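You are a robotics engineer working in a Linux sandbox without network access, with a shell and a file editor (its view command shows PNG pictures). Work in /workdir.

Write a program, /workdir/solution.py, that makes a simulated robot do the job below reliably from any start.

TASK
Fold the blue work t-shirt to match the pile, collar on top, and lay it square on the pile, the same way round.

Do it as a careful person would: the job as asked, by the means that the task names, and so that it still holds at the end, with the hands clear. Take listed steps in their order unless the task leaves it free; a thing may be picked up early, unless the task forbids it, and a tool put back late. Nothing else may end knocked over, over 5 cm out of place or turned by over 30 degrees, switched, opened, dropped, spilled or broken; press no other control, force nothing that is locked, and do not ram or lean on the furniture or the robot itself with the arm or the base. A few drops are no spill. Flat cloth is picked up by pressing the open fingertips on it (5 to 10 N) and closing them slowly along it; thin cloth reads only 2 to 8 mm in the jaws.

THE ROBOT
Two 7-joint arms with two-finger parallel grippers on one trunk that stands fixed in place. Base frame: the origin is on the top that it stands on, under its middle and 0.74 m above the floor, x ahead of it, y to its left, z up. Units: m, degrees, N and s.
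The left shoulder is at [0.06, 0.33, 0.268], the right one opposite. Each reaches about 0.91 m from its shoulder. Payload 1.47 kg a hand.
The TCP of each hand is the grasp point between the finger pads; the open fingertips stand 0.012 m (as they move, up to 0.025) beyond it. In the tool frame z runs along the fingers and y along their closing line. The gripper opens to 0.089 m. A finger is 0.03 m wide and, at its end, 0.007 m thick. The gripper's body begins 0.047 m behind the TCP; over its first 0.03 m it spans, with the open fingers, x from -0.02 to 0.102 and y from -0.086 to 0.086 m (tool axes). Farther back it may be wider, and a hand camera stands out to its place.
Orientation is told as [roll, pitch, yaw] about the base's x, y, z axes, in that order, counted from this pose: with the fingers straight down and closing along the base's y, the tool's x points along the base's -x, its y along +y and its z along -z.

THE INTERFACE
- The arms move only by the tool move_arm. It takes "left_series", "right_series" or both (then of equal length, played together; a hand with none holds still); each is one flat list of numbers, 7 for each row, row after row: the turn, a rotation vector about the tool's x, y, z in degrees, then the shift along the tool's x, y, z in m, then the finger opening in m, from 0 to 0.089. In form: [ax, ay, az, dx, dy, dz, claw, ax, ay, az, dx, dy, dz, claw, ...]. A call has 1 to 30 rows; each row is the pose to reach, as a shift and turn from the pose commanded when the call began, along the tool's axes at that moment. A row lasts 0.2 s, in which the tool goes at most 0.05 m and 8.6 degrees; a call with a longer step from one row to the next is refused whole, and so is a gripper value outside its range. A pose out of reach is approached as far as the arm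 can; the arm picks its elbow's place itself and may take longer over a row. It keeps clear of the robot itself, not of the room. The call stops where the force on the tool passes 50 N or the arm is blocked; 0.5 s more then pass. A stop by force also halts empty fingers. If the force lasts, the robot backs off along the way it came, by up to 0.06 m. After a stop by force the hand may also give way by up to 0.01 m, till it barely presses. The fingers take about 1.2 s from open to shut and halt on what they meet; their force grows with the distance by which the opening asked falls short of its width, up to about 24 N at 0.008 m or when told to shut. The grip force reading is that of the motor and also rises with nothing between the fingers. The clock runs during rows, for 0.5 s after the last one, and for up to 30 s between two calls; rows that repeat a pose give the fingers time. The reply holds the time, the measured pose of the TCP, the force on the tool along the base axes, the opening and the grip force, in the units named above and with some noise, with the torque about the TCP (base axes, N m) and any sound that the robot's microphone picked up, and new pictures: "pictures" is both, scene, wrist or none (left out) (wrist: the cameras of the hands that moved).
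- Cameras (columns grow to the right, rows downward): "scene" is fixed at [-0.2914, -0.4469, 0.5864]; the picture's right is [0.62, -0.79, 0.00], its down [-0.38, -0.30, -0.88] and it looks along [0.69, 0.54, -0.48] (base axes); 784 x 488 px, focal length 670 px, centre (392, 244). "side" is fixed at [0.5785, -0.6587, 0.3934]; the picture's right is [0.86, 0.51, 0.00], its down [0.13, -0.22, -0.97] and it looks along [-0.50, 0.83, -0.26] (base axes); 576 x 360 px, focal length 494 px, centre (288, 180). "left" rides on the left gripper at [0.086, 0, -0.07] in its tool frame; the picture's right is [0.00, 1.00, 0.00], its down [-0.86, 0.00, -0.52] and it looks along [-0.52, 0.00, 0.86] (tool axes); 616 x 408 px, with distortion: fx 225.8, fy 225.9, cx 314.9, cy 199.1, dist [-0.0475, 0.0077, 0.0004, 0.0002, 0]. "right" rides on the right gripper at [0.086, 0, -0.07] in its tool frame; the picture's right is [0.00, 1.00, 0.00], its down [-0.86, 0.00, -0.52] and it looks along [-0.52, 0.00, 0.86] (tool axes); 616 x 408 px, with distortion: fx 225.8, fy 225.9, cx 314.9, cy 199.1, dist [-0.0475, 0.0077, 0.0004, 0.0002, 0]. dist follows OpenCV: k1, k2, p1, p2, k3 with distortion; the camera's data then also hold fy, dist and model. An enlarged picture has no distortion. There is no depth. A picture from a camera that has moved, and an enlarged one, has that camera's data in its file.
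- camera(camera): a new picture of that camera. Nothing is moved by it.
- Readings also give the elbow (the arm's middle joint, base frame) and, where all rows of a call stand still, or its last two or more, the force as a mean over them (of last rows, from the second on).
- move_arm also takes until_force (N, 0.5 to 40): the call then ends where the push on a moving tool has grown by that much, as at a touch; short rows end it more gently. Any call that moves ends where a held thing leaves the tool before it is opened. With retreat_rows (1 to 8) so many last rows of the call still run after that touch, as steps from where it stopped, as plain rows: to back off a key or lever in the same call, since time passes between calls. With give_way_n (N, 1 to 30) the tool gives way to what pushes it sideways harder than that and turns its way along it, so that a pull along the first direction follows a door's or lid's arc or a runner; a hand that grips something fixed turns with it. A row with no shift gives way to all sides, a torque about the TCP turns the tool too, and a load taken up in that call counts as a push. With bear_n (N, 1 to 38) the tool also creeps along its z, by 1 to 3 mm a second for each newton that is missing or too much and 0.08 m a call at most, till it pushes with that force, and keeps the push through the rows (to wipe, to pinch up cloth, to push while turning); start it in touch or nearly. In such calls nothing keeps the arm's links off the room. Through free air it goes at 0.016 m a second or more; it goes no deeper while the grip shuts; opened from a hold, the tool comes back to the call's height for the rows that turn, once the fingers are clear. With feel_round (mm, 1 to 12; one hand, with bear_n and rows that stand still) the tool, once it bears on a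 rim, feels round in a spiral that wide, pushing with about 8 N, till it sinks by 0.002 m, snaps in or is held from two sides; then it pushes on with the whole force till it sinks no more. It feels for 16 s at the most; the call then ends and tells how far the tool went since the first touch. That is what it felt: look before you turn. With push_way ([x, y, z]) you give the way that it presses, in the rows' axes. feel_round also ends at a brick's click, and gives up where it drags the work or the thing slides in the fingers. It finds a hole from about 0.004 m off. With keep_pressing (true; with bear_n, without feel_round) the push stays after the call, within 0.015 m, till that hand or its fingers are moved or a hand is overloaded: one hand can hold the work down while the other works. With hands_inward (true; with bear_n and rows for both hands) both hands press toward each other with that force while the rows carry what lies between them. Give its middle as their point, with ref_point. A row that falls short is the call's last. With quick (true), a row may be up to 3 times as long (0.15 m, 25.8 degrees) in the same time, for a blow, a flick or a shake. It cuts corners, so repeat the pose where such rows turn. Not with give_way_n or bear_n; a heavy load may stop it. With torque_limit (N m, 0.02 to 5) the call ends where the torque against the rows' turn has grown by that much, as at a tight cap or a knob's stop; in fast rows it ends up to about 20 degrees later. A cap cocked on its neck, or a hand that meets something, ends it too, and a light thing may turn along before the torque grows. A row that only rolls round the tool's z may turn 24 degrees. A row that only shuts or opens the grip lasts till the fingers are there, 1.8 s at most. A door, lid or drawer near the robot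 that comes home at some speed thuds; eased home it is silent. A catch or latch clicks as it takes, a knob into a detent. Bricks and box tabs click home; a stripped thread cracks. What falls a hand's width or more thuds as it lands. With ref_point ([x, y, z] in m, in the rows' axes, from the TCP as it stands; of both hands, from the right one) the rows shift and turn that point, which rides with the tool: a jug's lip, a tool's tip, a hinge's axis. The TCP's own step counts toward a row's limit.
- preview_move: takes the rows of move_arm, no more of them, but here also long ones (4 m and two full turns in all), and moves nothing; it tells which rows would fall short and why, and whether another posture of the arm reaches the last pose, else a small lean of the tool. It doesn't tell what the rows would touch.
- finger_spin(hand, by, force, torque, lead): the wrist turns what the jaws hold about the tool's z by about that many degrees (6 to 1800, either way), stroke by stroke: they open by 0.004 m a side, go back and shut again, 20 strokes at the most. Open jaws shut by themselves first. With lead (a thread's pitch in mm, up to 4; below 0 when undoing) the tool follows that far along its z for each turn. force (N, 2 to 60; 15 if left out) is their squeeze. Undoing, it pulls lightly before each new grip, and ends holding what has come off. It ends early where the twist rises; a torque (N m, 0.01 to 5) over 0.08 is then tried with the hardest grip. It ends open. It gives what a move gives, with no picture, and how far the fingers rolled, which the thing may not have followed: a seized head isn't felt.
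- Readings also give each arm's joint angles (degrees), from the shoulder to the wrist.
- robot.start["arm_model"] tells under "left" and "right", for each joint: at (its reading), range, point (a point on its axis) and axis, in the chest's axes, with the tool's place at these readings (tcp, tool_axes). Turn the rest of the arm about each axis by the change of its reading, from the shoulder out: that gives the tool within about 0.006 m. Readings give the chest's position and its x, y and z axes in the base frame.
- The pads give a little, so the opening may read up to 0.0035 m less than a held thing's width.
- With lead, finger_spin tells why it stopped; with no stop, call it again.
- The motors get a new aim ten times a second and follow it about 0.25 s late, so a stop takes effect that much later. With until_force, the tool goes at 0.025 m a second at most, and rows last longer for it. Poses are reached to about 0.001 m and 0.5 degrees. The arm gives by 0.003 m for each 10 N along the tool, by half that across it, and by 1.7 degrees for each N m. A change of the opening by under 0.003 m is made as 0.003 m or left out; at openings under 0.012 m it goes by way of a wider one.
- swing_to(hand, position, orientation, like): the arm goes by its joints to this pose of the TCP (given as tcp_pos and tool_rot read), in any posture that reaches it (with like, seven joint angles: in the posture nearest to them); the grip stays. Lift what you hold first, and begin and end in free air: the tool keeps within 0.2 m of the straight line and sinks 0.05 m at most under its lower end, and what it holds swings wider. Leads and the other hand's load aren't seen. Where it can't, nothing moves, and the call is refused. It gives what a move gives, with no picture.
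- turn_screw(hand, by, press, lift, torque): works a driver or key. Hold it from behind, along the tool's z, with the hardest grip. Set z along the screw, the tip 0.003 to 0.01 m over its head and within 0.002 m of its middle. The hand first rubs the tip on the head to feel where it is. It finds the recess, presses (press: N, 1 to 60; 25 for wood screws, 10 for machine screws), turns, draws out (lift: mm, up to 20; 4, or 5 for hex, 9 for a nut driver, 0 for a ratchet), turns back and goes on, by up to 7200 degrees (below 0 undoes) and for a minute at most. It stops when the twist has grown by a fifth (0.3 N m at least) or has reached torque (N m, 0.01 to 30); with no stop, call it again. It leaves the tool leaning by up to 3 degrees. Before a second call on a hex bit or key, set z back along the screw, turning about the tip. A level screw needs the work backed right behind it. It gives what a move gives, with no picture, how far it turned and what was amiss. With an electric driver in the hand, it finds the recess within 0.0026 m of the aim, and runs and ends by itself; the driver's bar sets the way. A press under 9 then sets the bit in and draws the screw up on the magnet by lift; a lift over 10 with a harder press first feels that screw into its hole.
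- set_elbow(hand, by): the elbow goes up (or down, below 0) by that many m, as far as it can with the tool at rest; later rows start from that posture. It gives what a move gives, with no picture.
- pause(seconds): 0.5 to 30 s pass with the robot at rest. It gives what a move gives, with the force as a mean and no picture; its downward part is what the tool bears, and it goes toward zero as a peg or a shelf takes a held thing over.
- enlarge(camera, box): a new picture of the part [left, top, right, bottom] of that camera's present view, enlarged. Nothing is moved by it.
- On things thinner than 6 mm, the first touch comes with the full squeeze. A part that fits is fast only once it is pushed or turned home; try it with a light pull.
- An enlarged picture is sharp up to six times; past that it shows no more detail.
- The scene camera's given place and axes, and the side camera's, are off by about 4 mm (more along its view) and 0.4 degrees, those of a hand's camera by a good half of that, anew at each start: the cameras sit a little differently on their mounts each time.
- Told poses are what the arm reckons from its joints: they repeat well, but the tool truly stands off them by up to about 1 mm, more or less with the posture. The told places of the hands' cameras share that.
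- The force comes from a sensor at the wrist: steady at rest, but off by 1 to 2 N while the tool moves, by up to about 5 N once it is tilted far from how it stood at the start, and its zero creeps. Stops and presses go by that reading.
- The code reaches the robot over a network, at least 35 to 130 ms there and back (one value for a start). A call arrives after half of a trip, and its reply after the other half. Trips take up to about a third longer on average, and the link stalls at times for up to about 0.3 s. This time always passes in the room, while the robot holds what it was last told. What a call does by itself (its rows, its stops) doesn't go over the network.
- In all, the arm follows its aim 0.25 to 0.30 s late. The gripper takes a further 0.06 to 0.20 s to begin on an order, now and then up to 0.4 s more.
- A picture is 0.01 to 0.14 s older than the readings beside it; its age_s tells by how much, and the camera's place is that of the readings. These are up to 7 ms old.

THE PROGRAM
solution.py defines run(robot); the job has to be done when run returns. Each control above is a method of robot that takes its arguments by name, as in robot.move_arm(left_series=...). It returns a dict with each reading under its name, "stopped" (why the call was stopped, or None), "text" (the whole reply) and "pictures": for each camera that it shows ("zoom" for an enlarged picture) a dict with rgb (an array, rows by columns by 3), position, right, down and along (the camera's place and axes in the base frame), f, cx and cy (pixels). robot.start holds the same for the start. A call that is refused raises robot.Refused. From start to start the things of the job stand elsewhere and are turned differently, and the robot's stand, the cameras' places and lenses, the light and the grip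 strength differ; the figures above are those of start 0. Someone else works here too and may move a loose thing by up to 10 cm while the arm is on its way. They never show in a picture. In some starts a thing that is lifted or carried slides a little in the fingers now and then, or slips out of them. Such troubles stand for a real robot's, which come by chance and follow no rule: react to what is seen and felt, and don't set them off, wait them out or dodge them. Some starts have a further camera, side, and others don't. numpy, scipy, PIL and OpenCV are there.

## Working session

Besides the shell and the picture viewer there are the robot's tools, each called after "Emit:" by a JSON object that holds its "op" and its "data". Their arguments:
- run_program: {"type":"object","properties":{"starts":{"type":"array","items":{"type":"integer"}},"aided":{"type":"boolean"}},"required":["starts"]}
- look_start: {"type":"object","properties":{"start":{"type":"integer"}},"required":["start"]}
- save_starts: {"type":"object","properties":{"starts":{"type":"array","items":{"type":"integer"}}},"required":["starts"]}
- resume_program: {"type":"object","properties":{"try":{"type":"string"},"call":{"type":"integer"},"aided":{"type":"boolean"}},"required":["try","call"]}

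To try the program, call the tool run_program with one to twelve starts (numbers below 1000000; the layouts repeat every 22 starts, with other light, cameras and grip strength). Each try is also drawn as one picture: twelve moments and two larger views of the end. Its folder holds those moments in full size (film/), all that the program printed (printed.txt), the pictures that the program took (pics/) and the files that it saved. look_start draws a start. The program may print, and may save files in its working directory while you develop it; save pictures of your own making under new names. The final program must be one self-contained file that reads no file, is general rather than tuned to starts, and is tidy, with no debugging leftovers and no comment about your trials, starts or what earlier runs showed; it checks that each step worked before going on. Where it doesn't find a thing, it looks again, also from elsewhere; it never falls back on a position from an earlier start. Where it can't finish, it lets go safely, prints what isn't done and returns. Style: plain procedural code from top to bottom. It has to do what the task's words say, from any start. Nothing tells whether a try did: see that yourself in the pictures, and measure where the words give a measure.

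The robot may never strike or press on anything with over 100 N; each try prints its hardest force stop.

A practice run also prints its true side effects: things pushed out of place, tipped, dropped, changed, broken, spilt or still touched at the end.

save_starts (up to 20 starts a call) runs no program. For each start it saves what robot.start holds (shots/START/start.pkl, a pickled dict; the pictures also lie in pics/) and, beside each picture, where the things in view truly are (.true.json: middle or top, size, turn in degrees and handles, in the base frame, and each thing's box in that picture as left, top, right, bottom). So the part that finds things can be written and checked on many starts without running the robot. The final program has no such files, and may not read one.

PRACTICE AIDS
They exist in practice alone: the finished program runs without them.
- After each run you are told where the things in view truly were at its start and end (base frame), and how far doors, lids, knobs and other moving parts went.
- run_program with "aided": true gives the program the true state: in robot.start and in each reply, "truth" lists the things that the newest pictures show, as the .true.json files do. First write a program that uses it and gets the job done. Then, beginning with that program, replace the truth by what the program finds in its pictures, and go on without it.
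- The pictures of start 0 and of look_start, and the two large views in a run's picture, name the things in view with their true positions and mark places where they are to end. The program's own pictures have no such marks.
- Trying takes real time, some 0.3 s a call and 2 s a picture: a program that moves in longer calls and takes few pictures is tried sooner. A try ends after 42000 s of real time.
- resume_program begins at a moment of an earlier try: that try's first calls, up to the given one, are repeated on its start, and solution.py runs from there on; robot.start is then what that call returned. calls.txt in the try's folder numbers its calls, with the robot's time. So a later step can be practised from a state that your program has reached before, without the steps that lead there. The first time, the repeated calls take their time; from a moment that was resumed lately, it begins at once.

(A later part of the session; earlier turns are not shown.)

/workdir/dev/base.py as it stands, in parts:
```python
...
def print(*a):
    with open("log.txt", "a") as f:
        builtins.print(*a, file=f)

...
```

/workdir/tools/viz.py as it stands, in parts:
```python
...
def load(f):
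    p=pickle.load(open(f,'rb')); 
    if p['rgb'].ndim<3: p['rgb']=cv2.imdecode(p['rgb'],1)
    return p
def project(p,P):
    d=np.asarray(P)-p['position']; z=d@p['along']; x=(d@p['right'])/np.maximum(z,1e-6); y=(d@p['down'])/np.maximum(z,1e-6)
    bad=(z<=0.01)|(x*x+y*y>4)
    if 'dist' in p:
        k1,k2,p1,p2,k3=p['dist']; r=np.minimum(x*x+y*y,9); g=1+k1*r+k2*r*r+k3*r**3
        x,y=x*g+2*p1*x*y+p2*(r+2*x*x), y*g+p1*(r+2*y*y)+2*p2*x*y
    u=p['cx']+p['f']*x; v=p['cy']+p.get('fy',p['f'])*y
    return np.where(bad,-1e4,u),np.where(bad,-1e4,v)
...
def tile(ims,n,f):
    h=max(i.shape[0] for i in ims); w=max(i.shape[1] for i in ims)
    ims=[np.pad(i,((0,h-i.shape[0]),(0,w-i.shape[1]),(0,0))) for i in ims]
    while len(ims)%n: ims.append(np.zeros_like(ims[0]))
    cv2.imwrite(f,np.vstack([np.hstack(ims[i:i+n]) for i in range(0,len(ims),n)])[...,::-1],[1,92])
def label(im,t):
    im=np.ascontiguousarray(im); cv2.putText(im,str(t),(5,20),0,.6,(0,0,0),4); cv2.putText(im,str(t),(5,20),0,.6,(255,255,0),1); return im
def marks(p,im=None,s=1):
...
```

View /workdir/view/a.jpg

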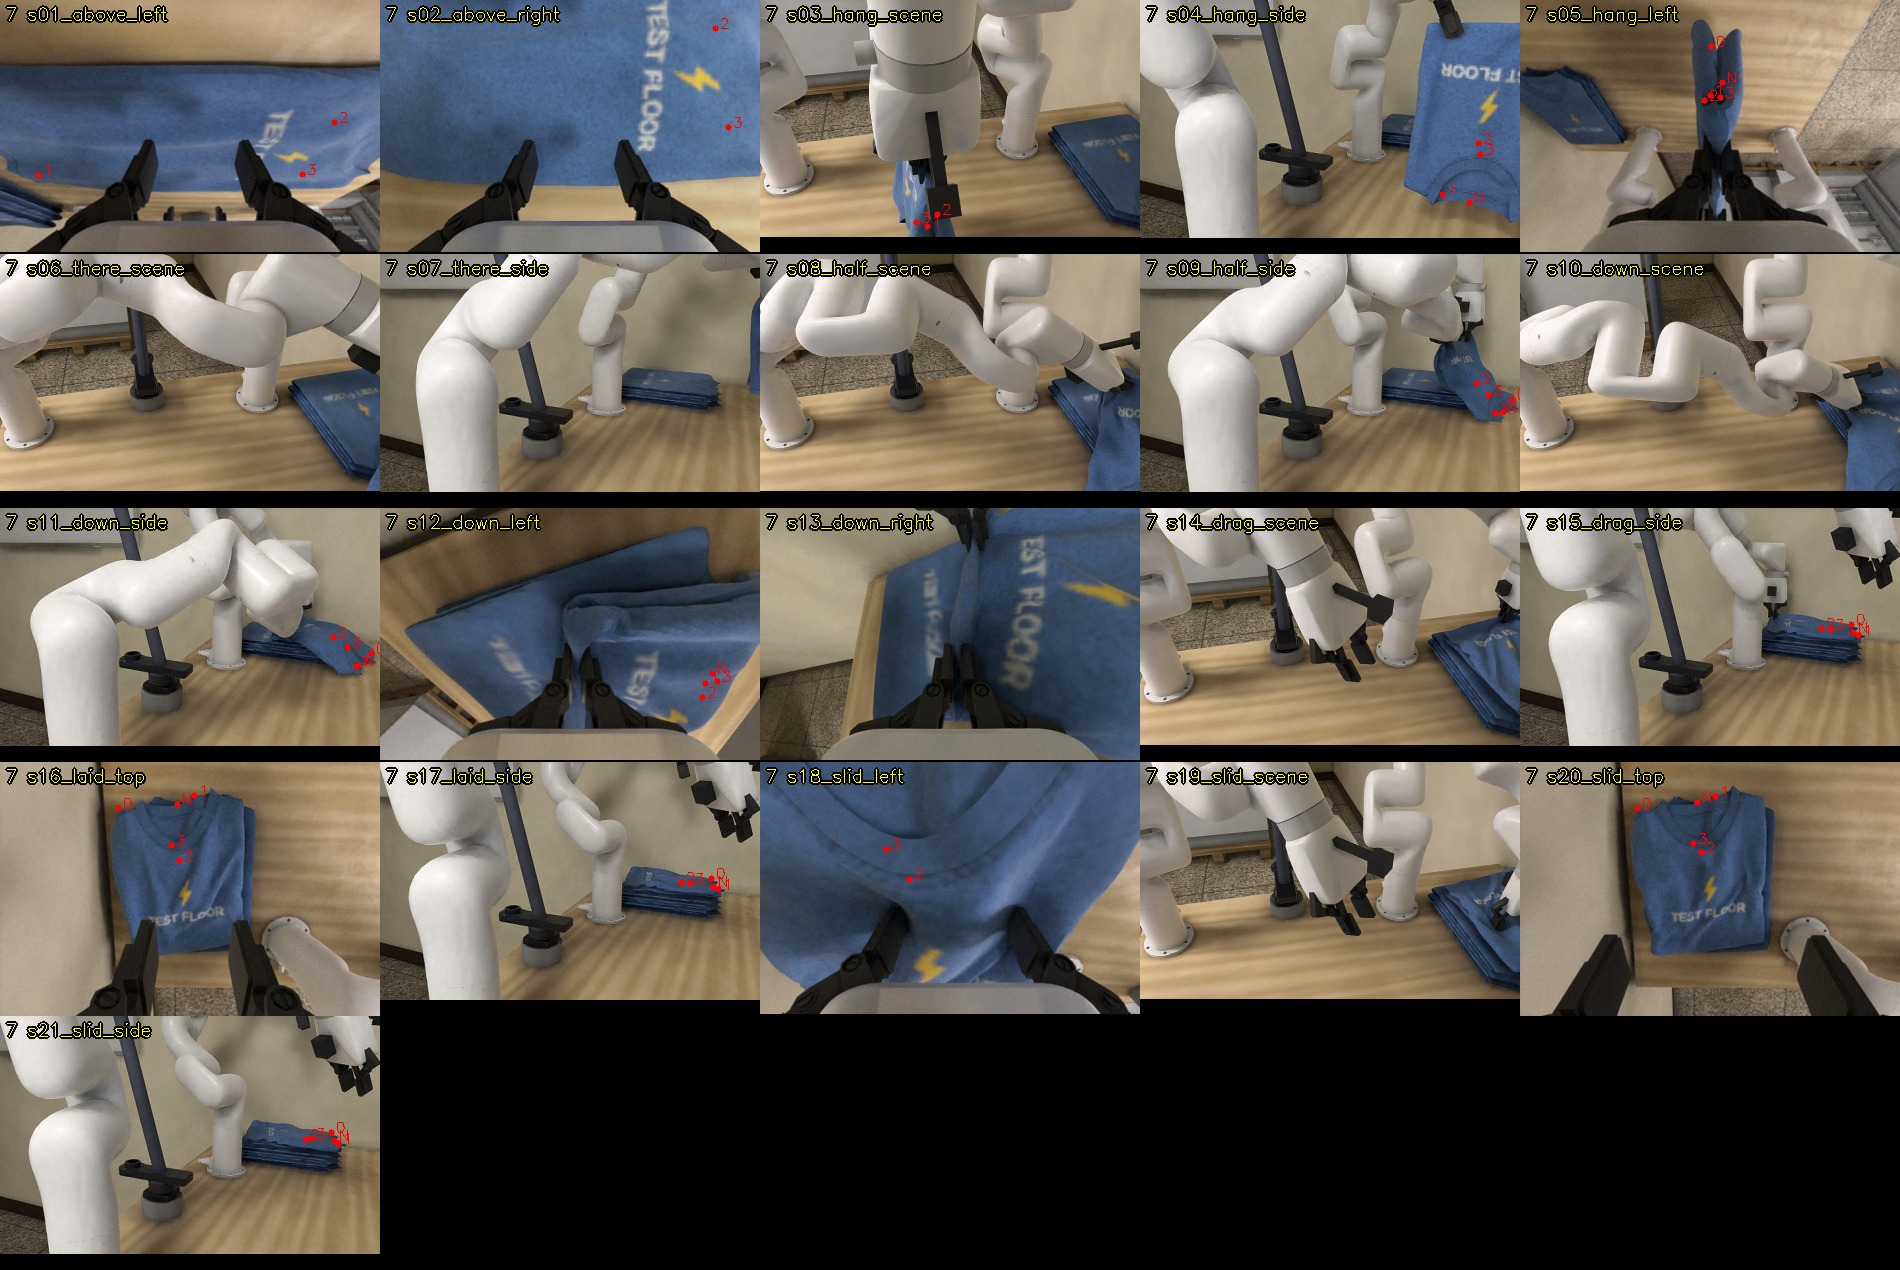

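View /workdir/view/b.jpg

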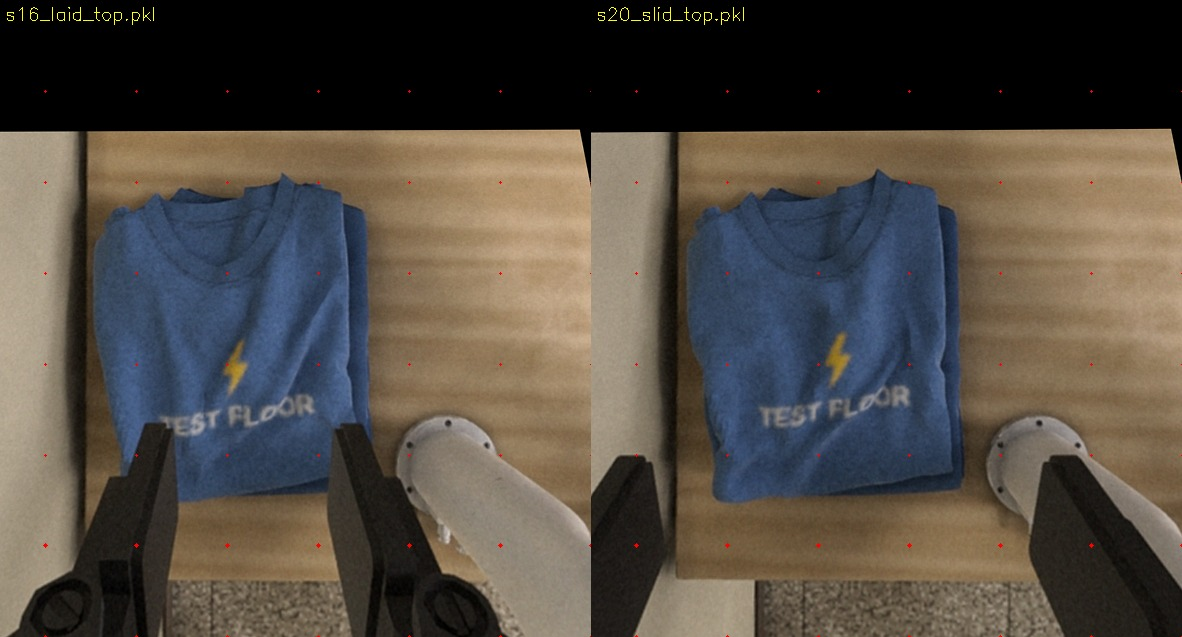

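```bash
cd /workdir
python3 - <<'E'
import sys; sys.path.insert(0,'tools')
from viz import *
ims=[]
for s in (0,1,2,3,5,8,9,10,15,16,17,18):
    p=load(f'runs/005_start{s}/zoom.pkl')
    ims.append(label(marks(p),s))
tile(ims,3,'view/a.jpg')
fs=sorted(glob.glob('runs/007_start7/s1*.pkl'))+sorted(glob.glob('runs/008_start7/s*.pkl'))
print(fs)
tile([label(cv2.resize(marks(load(f)),(462,300)),f[-20:]) for f in fs[:16]],4,'view/b.jpg')
E
```

```text
['runs/007_start7/s10_high_side.pkl', 'runs/007_start7/s11_wide_left.pkl', 'runs/007_start7/s12_wide_right.pkl', 'runs/007_start7/s13_wide_scene.pkl', 'runs/007_start7/s14_wide_side.pkl', 'runs/008_start7/s01_out_scene.pkl', 'runs/008_start7/s02_out_side.pkl', 'runs/008_start7/s03_low_scene.pkl', 'runs/008_start7/s04_low_right.pkl', 'runs/008_start7/s05_in_scene.pkl', 'runs/008_start7/s06_in_side.pkl', 'runs/008_start7/s07_free_scene.pkl', 'runs/008_start7/s08_free_side.pkl', 'runs/008_start7/s09_top_left.pkl', 'runs/008_start7/s10_top_right.pkl']
```

View /workdir/view/a.jpg

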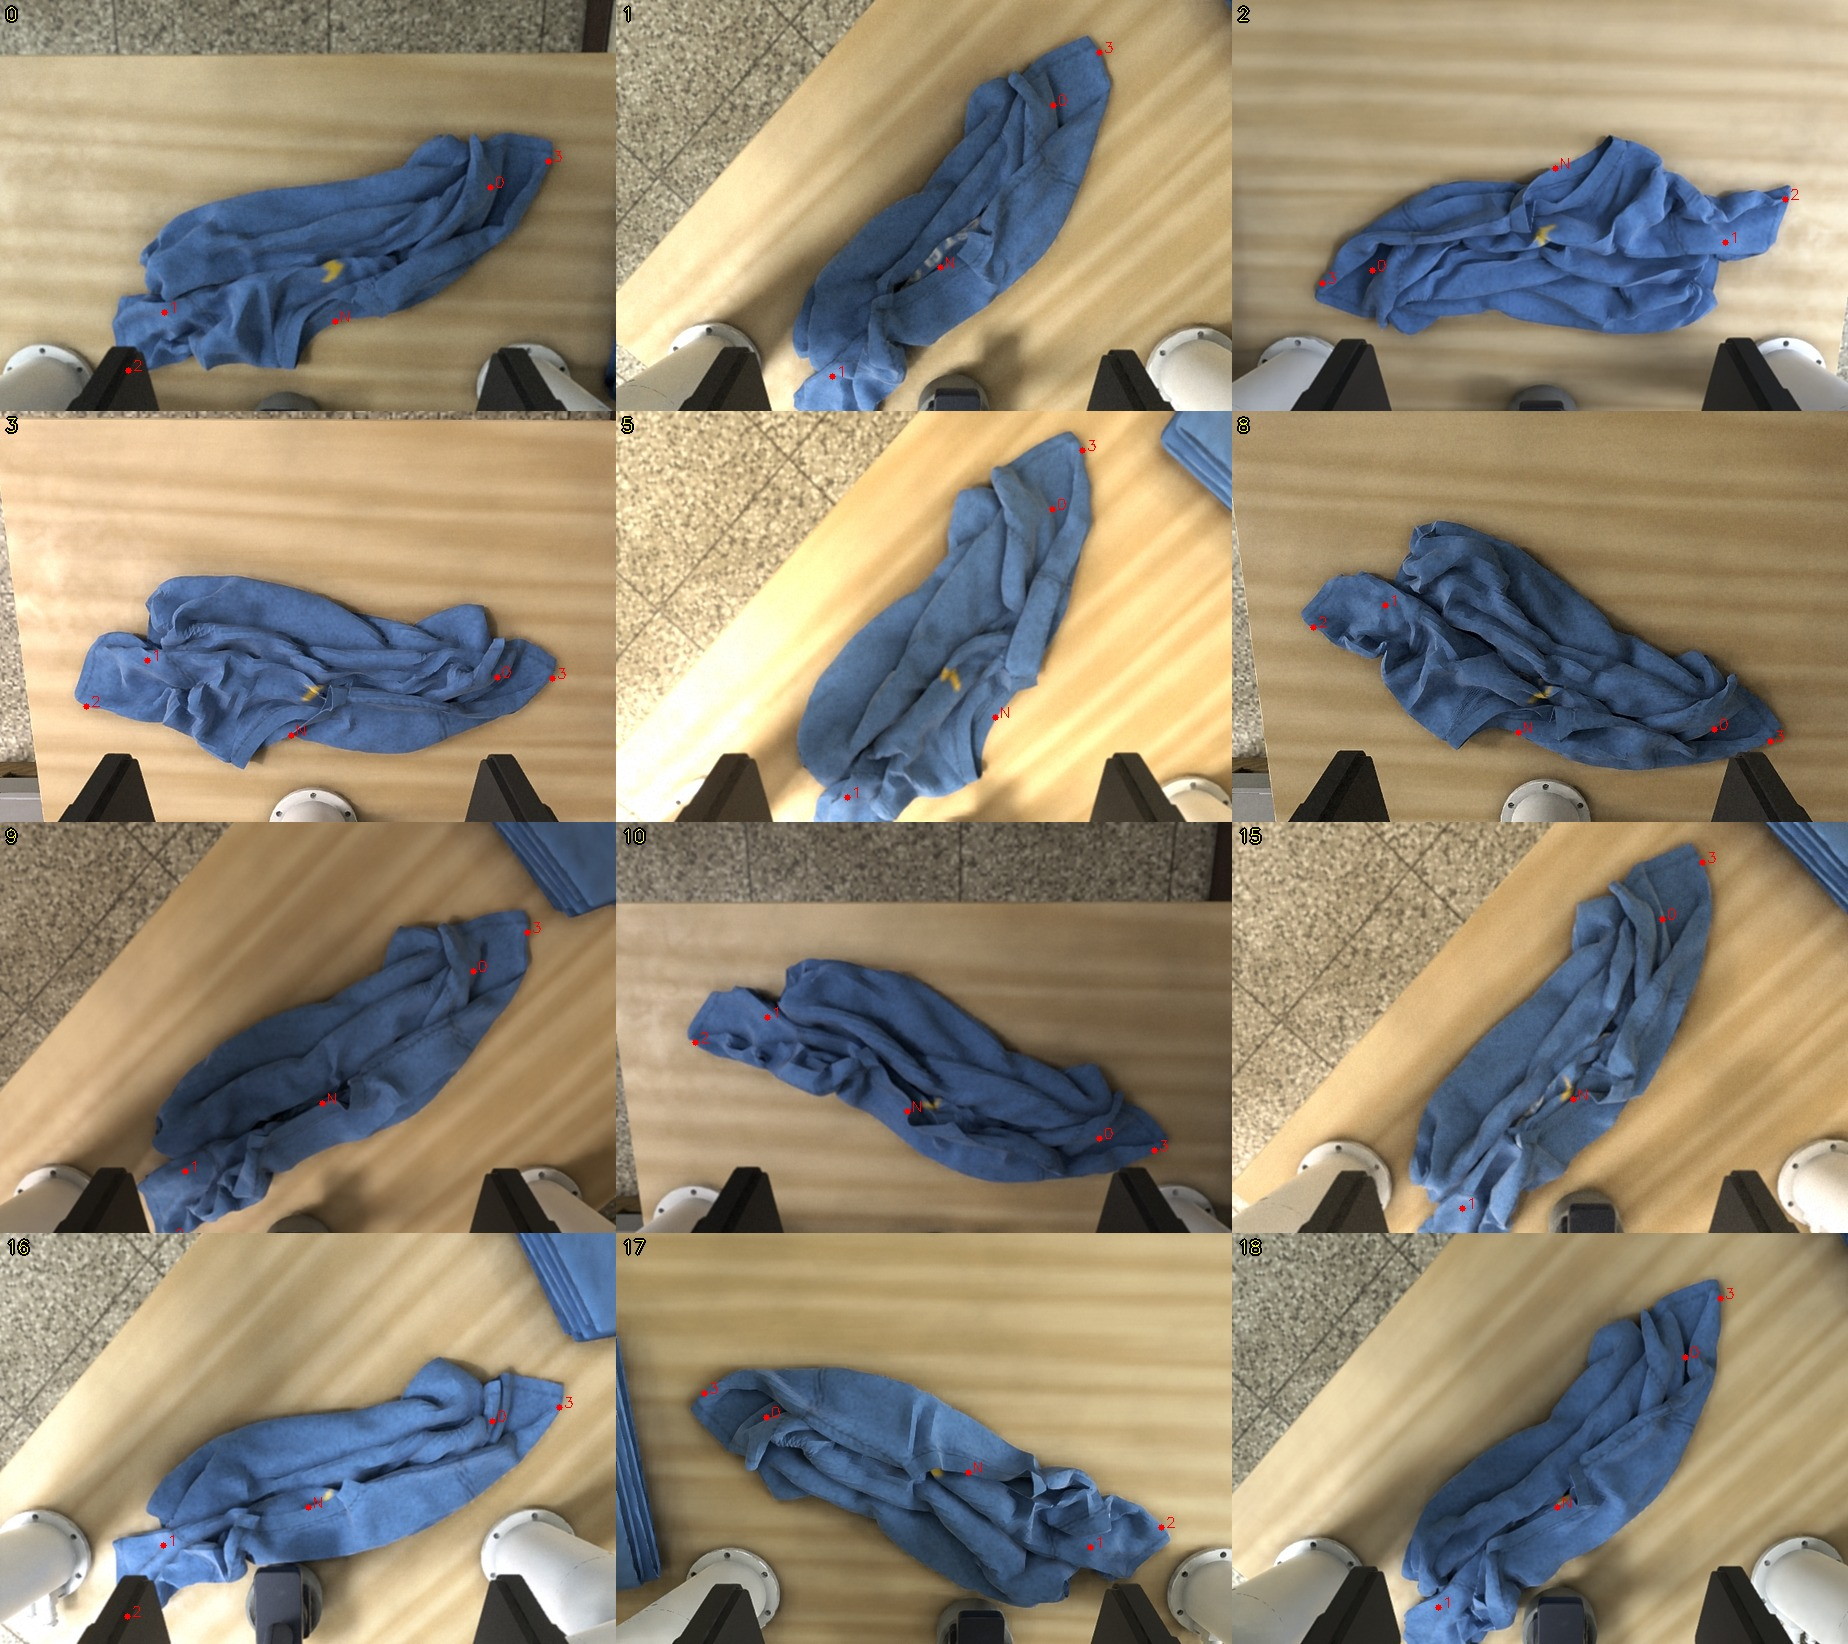

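View /workdir/view/b.jpg

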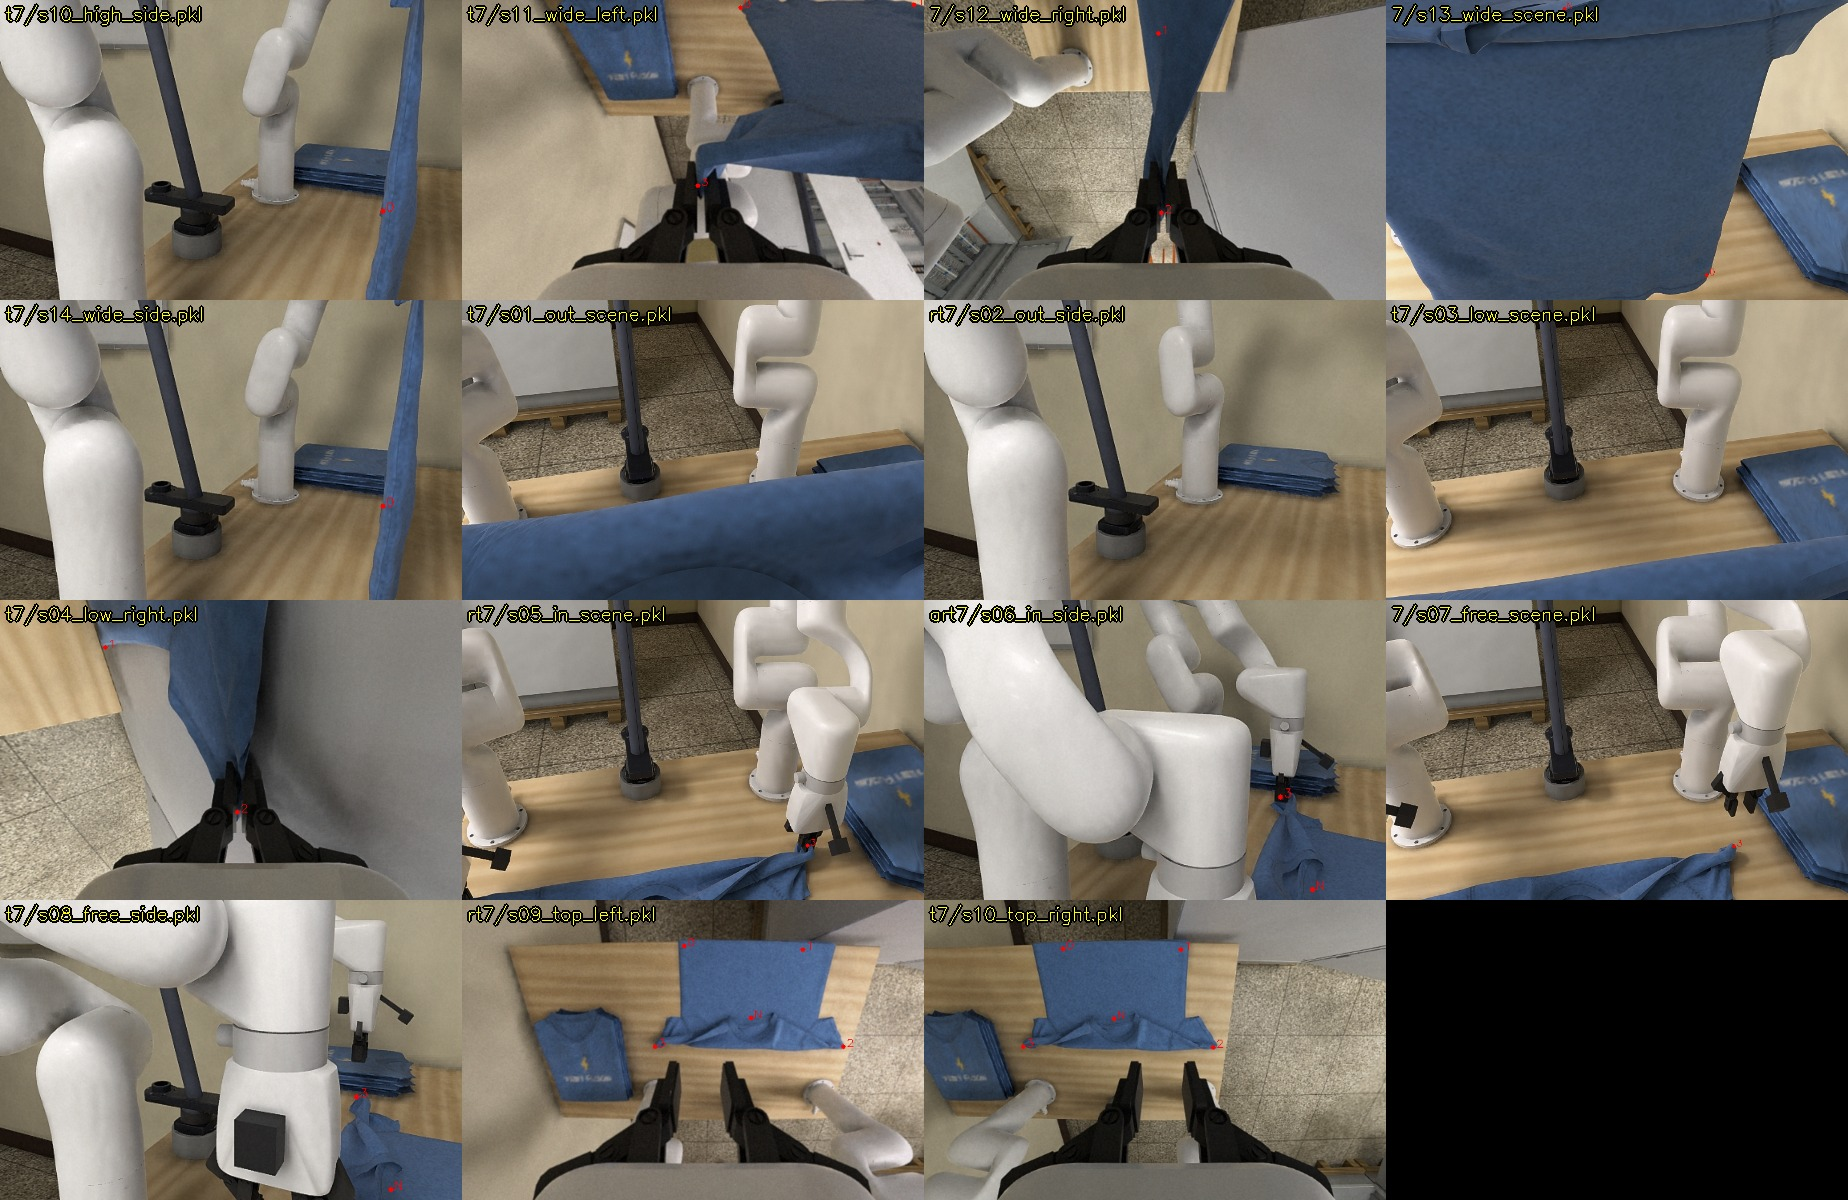

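```bash
cd /workdir && grep -l -i "outside" runs/*/log.txt runs/*/printed.txt; grep -h -i -B2 -A2 "outside" runs/*/log.txt runs/*/printed.txt | cut -c1-330 | head -20; python3 - <<'E'
import pickle,numpy as np
for s in range(0,30):
    st=pickle.load(open(f'shots/{s}/start.pkl','rb'))
    print(s,{c:np.round(p['position'],2).tolist() for c,p in st['pictures'].items() if c in('scene','side')},np.round(st['left_elbow'],2),np.round(st['right_elbow'],2),np.round(st['left_tcp_pos'],2),np.round(st['right_tcp_pos'],2))
E
```

```text
runs/006_start6/log.txt
    truth top {'centre': [0.207, -0.007, 0.019], 'top_z': 0.071, 'own_corners': [[0.198, -0.244, 0.002], [0.221, 0.219, 0.001], [0.162, 0.295, 0.017], [0.202, -0.311, 0.015]], 'lies_open': 0.3, 'neck': [0.122, 0.013, 0.03]}
stopped: stopped in row 13 (right hand): the arm was blocked (forearm on something outside); the commanded pose is now the measured one
above t=11.9 wall=36333 | l [0.1805, 0.2662, 0.1075] [-0.1, 0.6, 96.3] w=0.0601 F=[-0.1, -0.4, 0.0] q=[74, -116, -55, 181, -54, 114, -8] | r [0.2042, -0.2857, 0.0879] [-0.2, 0.6, -91.7] w=0.0601 F=[0.3, 0.0, -0.2] q=[62, -112, -65, 181, -64, 111, -24]
    truth {'centre': [0.207, -0.007, 0.019], 'top_z': 0.071, 'own_corners': [[0.198, -0.244, 0.002], [0.221, 0.219, 0.001], [0.162, 0.295, 0.017], [0.202, -0.311, 0.015]], 'lies_open': 0.3, 'neck': [0.122, 0.013, 0.03]}
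--
    truth {'centre': [0.207, -0.007, 0.019], 'top_z': 0.071, 'own_corners': [[0.198, -0.244, 0.002], [0.221, 0.219, 0.001], [0.162, 0.295, 0.017], [0.202, -0.311, 0.015]], 'lies_open': 0.3, 'neck': [0.122, 0.013, 0.03]}
0.1
stopped: stopped in row 2 (right hand): the arm was blocked (forearm on something outside); the commanded pose is now the measured one
touch t=15.4 wall=36342 | l [0.182, 0.2661, 0.1037] [0.1, 0.4, 96.3] w=0.0499 F=[-0.1, -0.3, -0.1] q=[74, -115, -57, 181, -56, 114, -8] | r [0.2045, -0.2887, 0.0863] [-0.1, -0.1, -91.8] w=0.0601 F=[-0.2, -0.2, 0.0] q=[62, -113, -66, 181, -65, 113, -24]
    truth {'centre': [0.207, -0.007, 0.019], 'top_z': 0.071, 'own_corners': [[0.198, -0.244, 0.002], [0.221, 0.219, 0.001], [0.162, 0.295, 0.017], [0.202, -0.311, 0.015]], 'lies_open': 0.3, 'neck': [0.122, 0.013, 0.03]}
0 {'scene': [-0.29, -0.45, 0.59], 'side': [0.58, -0.66, 0.39]} [0.05 0.36 0.56] [ 0.08 -0.46  0.54] [0.38 0.09 0.32] [ 0.42 -0.2   0.32]
1 {'scene': [0.9, -0.15, 0.67], 'side': [0.38, -0.76, 0.33]} [0.05 0.45 0.54] [ 0.07 -0.39  0.56] [0.41 0.21 0.32] [ 0.43 -0.17  0.29]
2 {'scene': [-0.11, 0.47, 0.82], 'side': [0.25, -0.63, 0.47]} [0.02 0.5  0.5 ] [ 0.04 -0.36  0.56] [0.37 0.28 0.32] [ 0.38 -0.09  0.34]
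3 {'scene': [0.64, 0.65, 0.71], 'side': [0.98, 0.16, 0.34]} [0.05 0.26 0.56] [ 0.11 -0.27  0.55] [0.4  0.5  0.27] [0.39 0.06 0.33]
4 {'scene': [0.62, -0.24, 0.63], 'side': [1.01, 0.35, 0.39]} [0.01 0.29 0.56] [ 0.11 -0.28  0.56] [0.35 0.54 0.36] [0.39 0.04 0.36]
5 {'scene': [0.87, 0.03, 0.74], 'side': [0.73, 0.61, 0.46]} [0.09 0.38 0.56] [ 0.07 -0.38  0.56] [0.47 0.18 0.28] [ 0.44 -0.16  0.28]
6 {'scene': [0.67, -0.13, 0.78], 'side': [0.69, -0.59, 0.35]} [0.06 0.34 0.57] [ 0.   -0.48  0.52] [0.44 0.15 0.26] [ 0.32 -0.22  0.36]
7 {'scene': [0.75, -0.02, 0.67], 'side': [0.36, -0.65, 0.39]} [0.01 0.39 0.56] [ 0.04 -0.37  0.56] [0.4  0.23 0.3 ] [ 0.38 -0.11  0.33]
8 {'scene': [0.78, 0.54, 0.62], 'side': [0.09, 0.9, 0.39]} [0.03 0.22 0.54] [ 0.16 -0.23  0.53] [0.39 0.44 0.33] [0.46 0.08 0.3 ]
9 {'scene': [0.39, -0.56, 0.65], 'side': [0.91, 0.21, 0.44]} [0.02 0.37 0.56] [ 0.02 -0.44  0.54] [0.37 0.13 0.32] [ 0.35 -0.17  0.34]
10 {'scene': [0.67, -0.03, 0.74], 'side': [0.41, 0.6, 0.44]} [0.04 0.36 0.56] [ 0.01 -0.47  0.53] [0.38 0.11 0.32] [ 0.33 -0.2   0.35]
11 {'scene': [0.86, 0.04, 0.69], 'side': [1.33, 0.3, 0.37]} [0.01 0.39 0.56] [ 0.05 -0.42  0.55] [0.36 0.14 0.32] [ 0.42 -0.2   0.26]
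12 {'scene': [0.97, -0.11, 0.59], 'side': [0.6, 0.66, 0.47]} [0.05 0.37 0.56] [ 0.05 -0.42  0.55] [0.43 0.17 0.29] [ 0.42 -0.2   0.31]
13 {'scene': [0.75, 0.35, 0.73], 'side': [0.97, 0.98, 0.53]} [-0.04  0.21  0.52] [ 0.15 -0.26  0.54] [0.33 0.42 0.36] [0.46 0.03 0.28]
14 {'scene': [0.74, 0.46, 0.75], 'side': [0.74, -0.25, 0.43]} [0.03 0.3  0.56] [ 0.11 -0.27  0.55] [0.39 0.52 0.32] [0.39 0.05 0.35]
15 {'scene': [0.8, -0.11, 0.74], 'side': [1.31, 0.25, 0.5]} [0.06 0.44 0.55] [ 0.04 -0.39  0.56] [0.42 0.2  0.27] [ 0.37 -0.12  0.34]
16 {'scene': [0.9, 0.15, 0.63], 'side': [-0.33, -0.45, 0.42]} [0.05 0.45 0.54] [ 0.03 -0.41  0.55] [0.41 0.22 0.31] [ 0.36 -0.14  0.34]
17 {'scene': [-0.25, 0.34, 0.77], 'side': [0.94, 0.02, 0.35]} [0.03 0.47 0.53] [ 0.08 -0.32  0.56] [0.39 0.25 0.29] [ 0.45 -0.11  0.27]
18 {'scene': [0.8, 0.08, 0.67], 'side': [0.43, 0.65, 0.45]} [0.03 0.37 0.56] [ 0.03 -0.42  0.55] [0.37 0.12 0.36] [ 0.36 -0.15  0.33]
19 {'scene': [0.06, 0.42, 0.8], 'side': [0.79, 0.58, 0.41]} [0.09 0.38 0.56] [ 0.08 -0.37  0.56] [0.46 0.18 0.26] [ 0.44 -0.15  0.29]
20 {'scene': [0.73, 0.63, 0.69], 'side': [1.02, 0.16, 0.31]} [0.02 0.28 0.56] [ 0.16 -0.24  0.54] [0.37 0.52 0.31] [0.46 0.05 0.25]
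21 {'scene': [0.82, 0.23, 0.73], 'side': [0.21, -0.74, 0.4]} [0.06 0.45 0.54] [ 0.08 -0.37  0.56] [0.41 0.21 0.27] [ 0.44 -0.15  0.26]
22 {'scene': [0.71, 0.03, 0.76], 'side': [-0.36, -0.49, 0.35]} [0.06 0.35 0.56] [ 0.08 -0.46  0.53] [0.44 0.15 0.29] [ 0.42 -0.2   0.28]
23 {'scene': [0.9, -0.12, 0.61], 'side': [0.55, -0.61, 0.5]} [0.06 0.46 0.54] [ 0.04 -0.4   0.56] [0.41 0.22 0.25] [ 0.37 -0.13  0.34]
24 {'scene': [-0.19, 0.39, 0.79], 'side': [0.64, 0.6, 0.46]} [0.08 0.5  0.51] [ 0.05 -0.35  0.56] [0.4  0.23 0.31] [ 0.38 -0.09  0.35]
25 {'scene': [0.87, 0.32, 0.63], 'side': [0.24, 0.94, 0.47]} [0.06 0.26 0.56] [ 0.12 -0.26  0.55] [0.42 0.48 0.25] [0.39 0.06 0.35]
26 {'scene': [0.73, 0.62, 0.58], 'side': [0.87, -0.01, 0.43]} [0.02 0.27 0.56] [ 0.12 -0.26  0.55] [0.41 0.44 0.26] [0.38 0.08 0.32]
27 {'scene': [1.13, 0.28, 0.86], 'side': [0.02, -0.68, 0.33]} [0.07 0.42 0.55] [ 0.03 -0.44  0.54] [0.42 0.19 0.26] [ 0.35 -0.17  0.33]
28 {'scene': [-0.1, 0.31, 0.77], 'side': [0.85, -0.1, 0.46]} [0.05 0.39 0.56] [ 0.02 -0.45  0.54] [0.38 0.11 0.32] [ 0.35 -0.18  0.34]
29 {'scene': [-0.3, 0.42, 0.63], 'side': [0.89, 0.02, 0.47]} [0.02 0.45 0.54] [ 0.09 -0.31  0.56] [0.35 0.18 0.34] [ 0.45 -0.1   0.26]
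```

```bash
cd /workdir && python3 - <<'E'
import sys; sys.path.insert(0,'tools')
from viz import *
ims=[]
for s in (0,6,10,22,28,32,3,4,8,13,1,5,9,11,2,17):
    st=pickle.load(open(f'shots/{s}/start.pkl','rb'))
    ims.append(label(cv2.resize(st['pictures']['scene']['rgb'],(470,294)),s))
tile(ims,4,'view/a.jpg')
E
```

```text
(no output)
```

View /workdir/view/a.jpg

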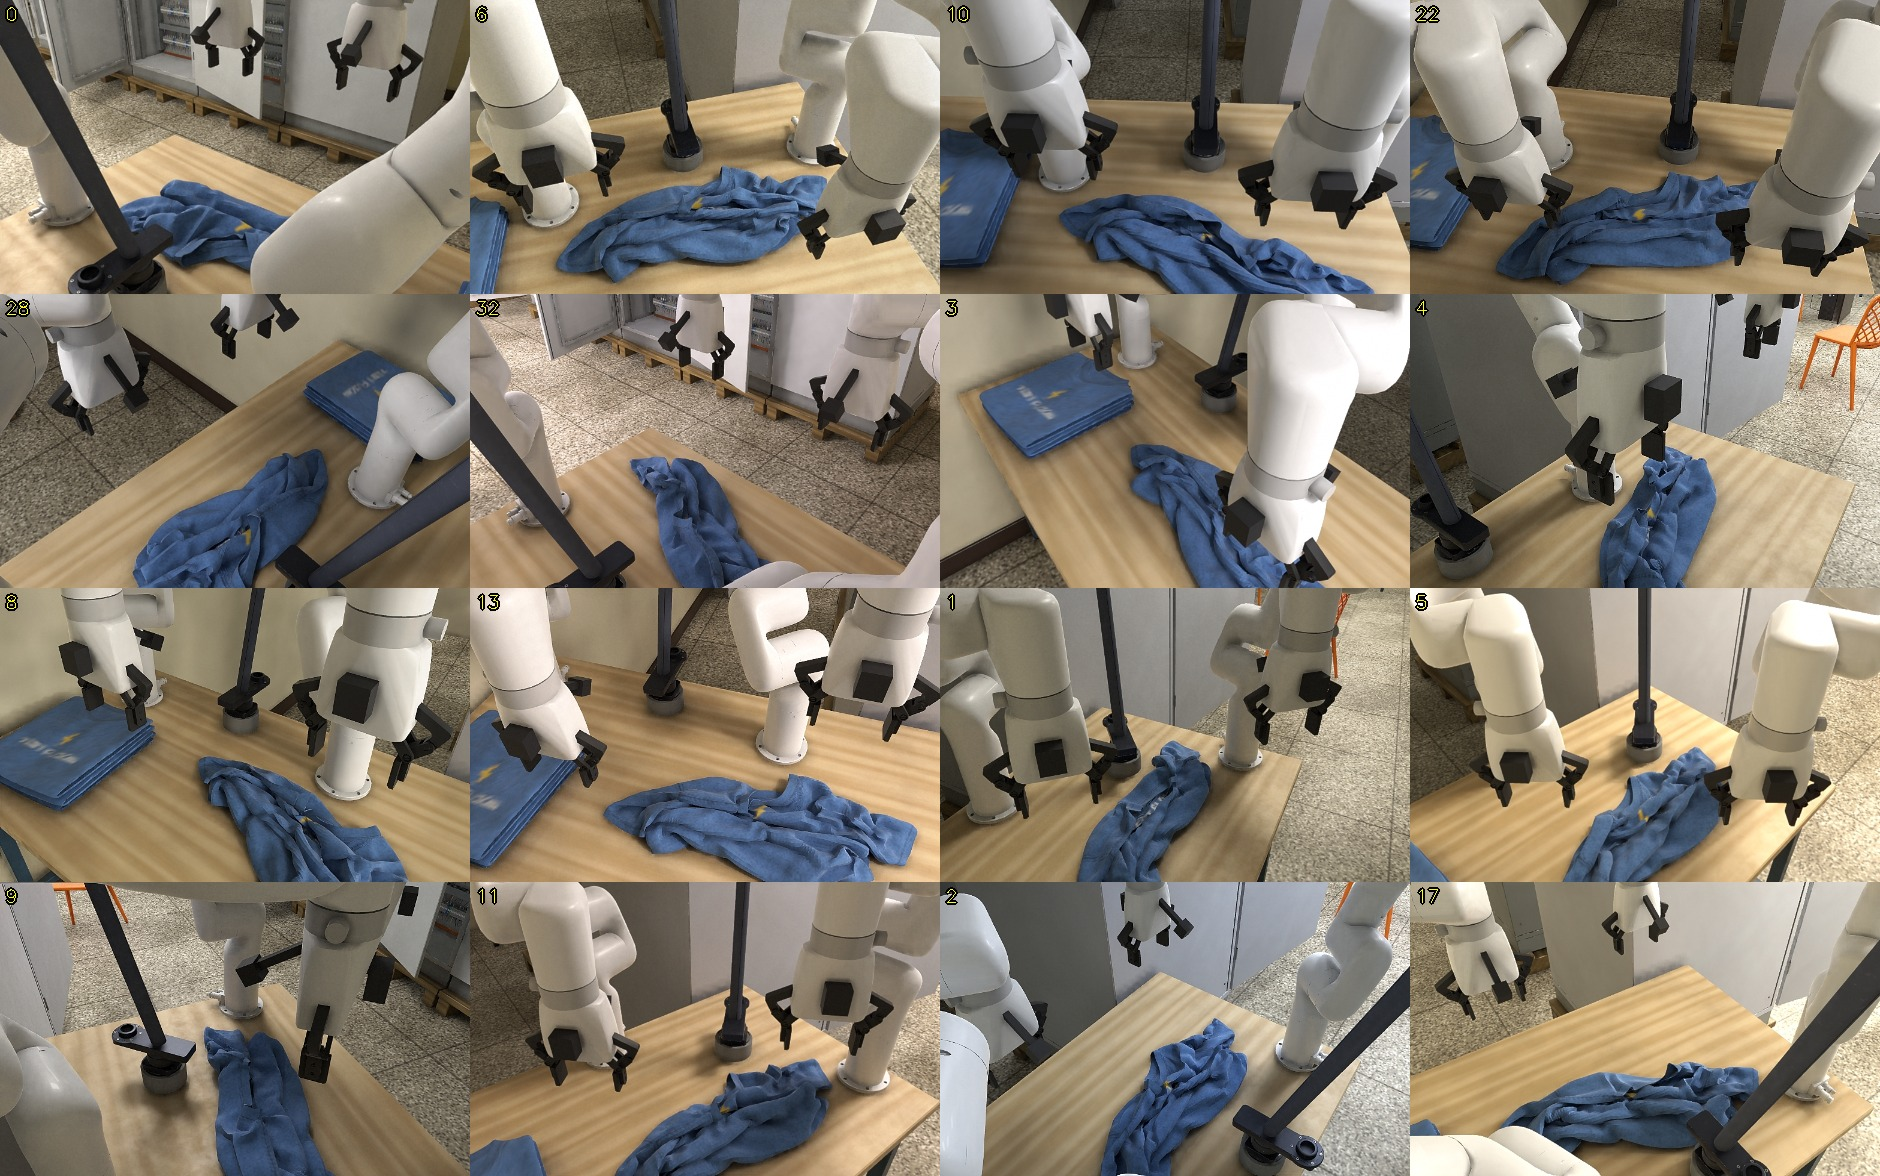

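```bash
cd /workdir && python3 - <<'E'
import sys; sys.path.insert(0,'tools')
from viz import *
ims=[]
for s,c in ((2,'side'),(7,'side'),(10,'side'),(27,'side'),(11,'side'),(17,'scene'),(2,'scene'),(15,'side'),(29,'scene')):
    p=pickle.load(open(f'shots/{s}/start.pkl','rb'))['pictures'][c]
    im=p['rgb'].copy()
    for x in np.arange(-0.1,0.31,0.05):
        for z in np.arange(0,1.01,0.1):
            u,v=project(p,np.array([x,0,z])); cv2.circle(im,(int(u),int(v)),3 if abs(x)<1e-6 else 2,(255,0,0) if abs(x)<1e-6 else (0,255,0),-1)
    ims.append(label(cv2.resize(im,(616,385)),s))
tile(ims,3,'view/a.jpg')
E
```

```text
(no output)
```

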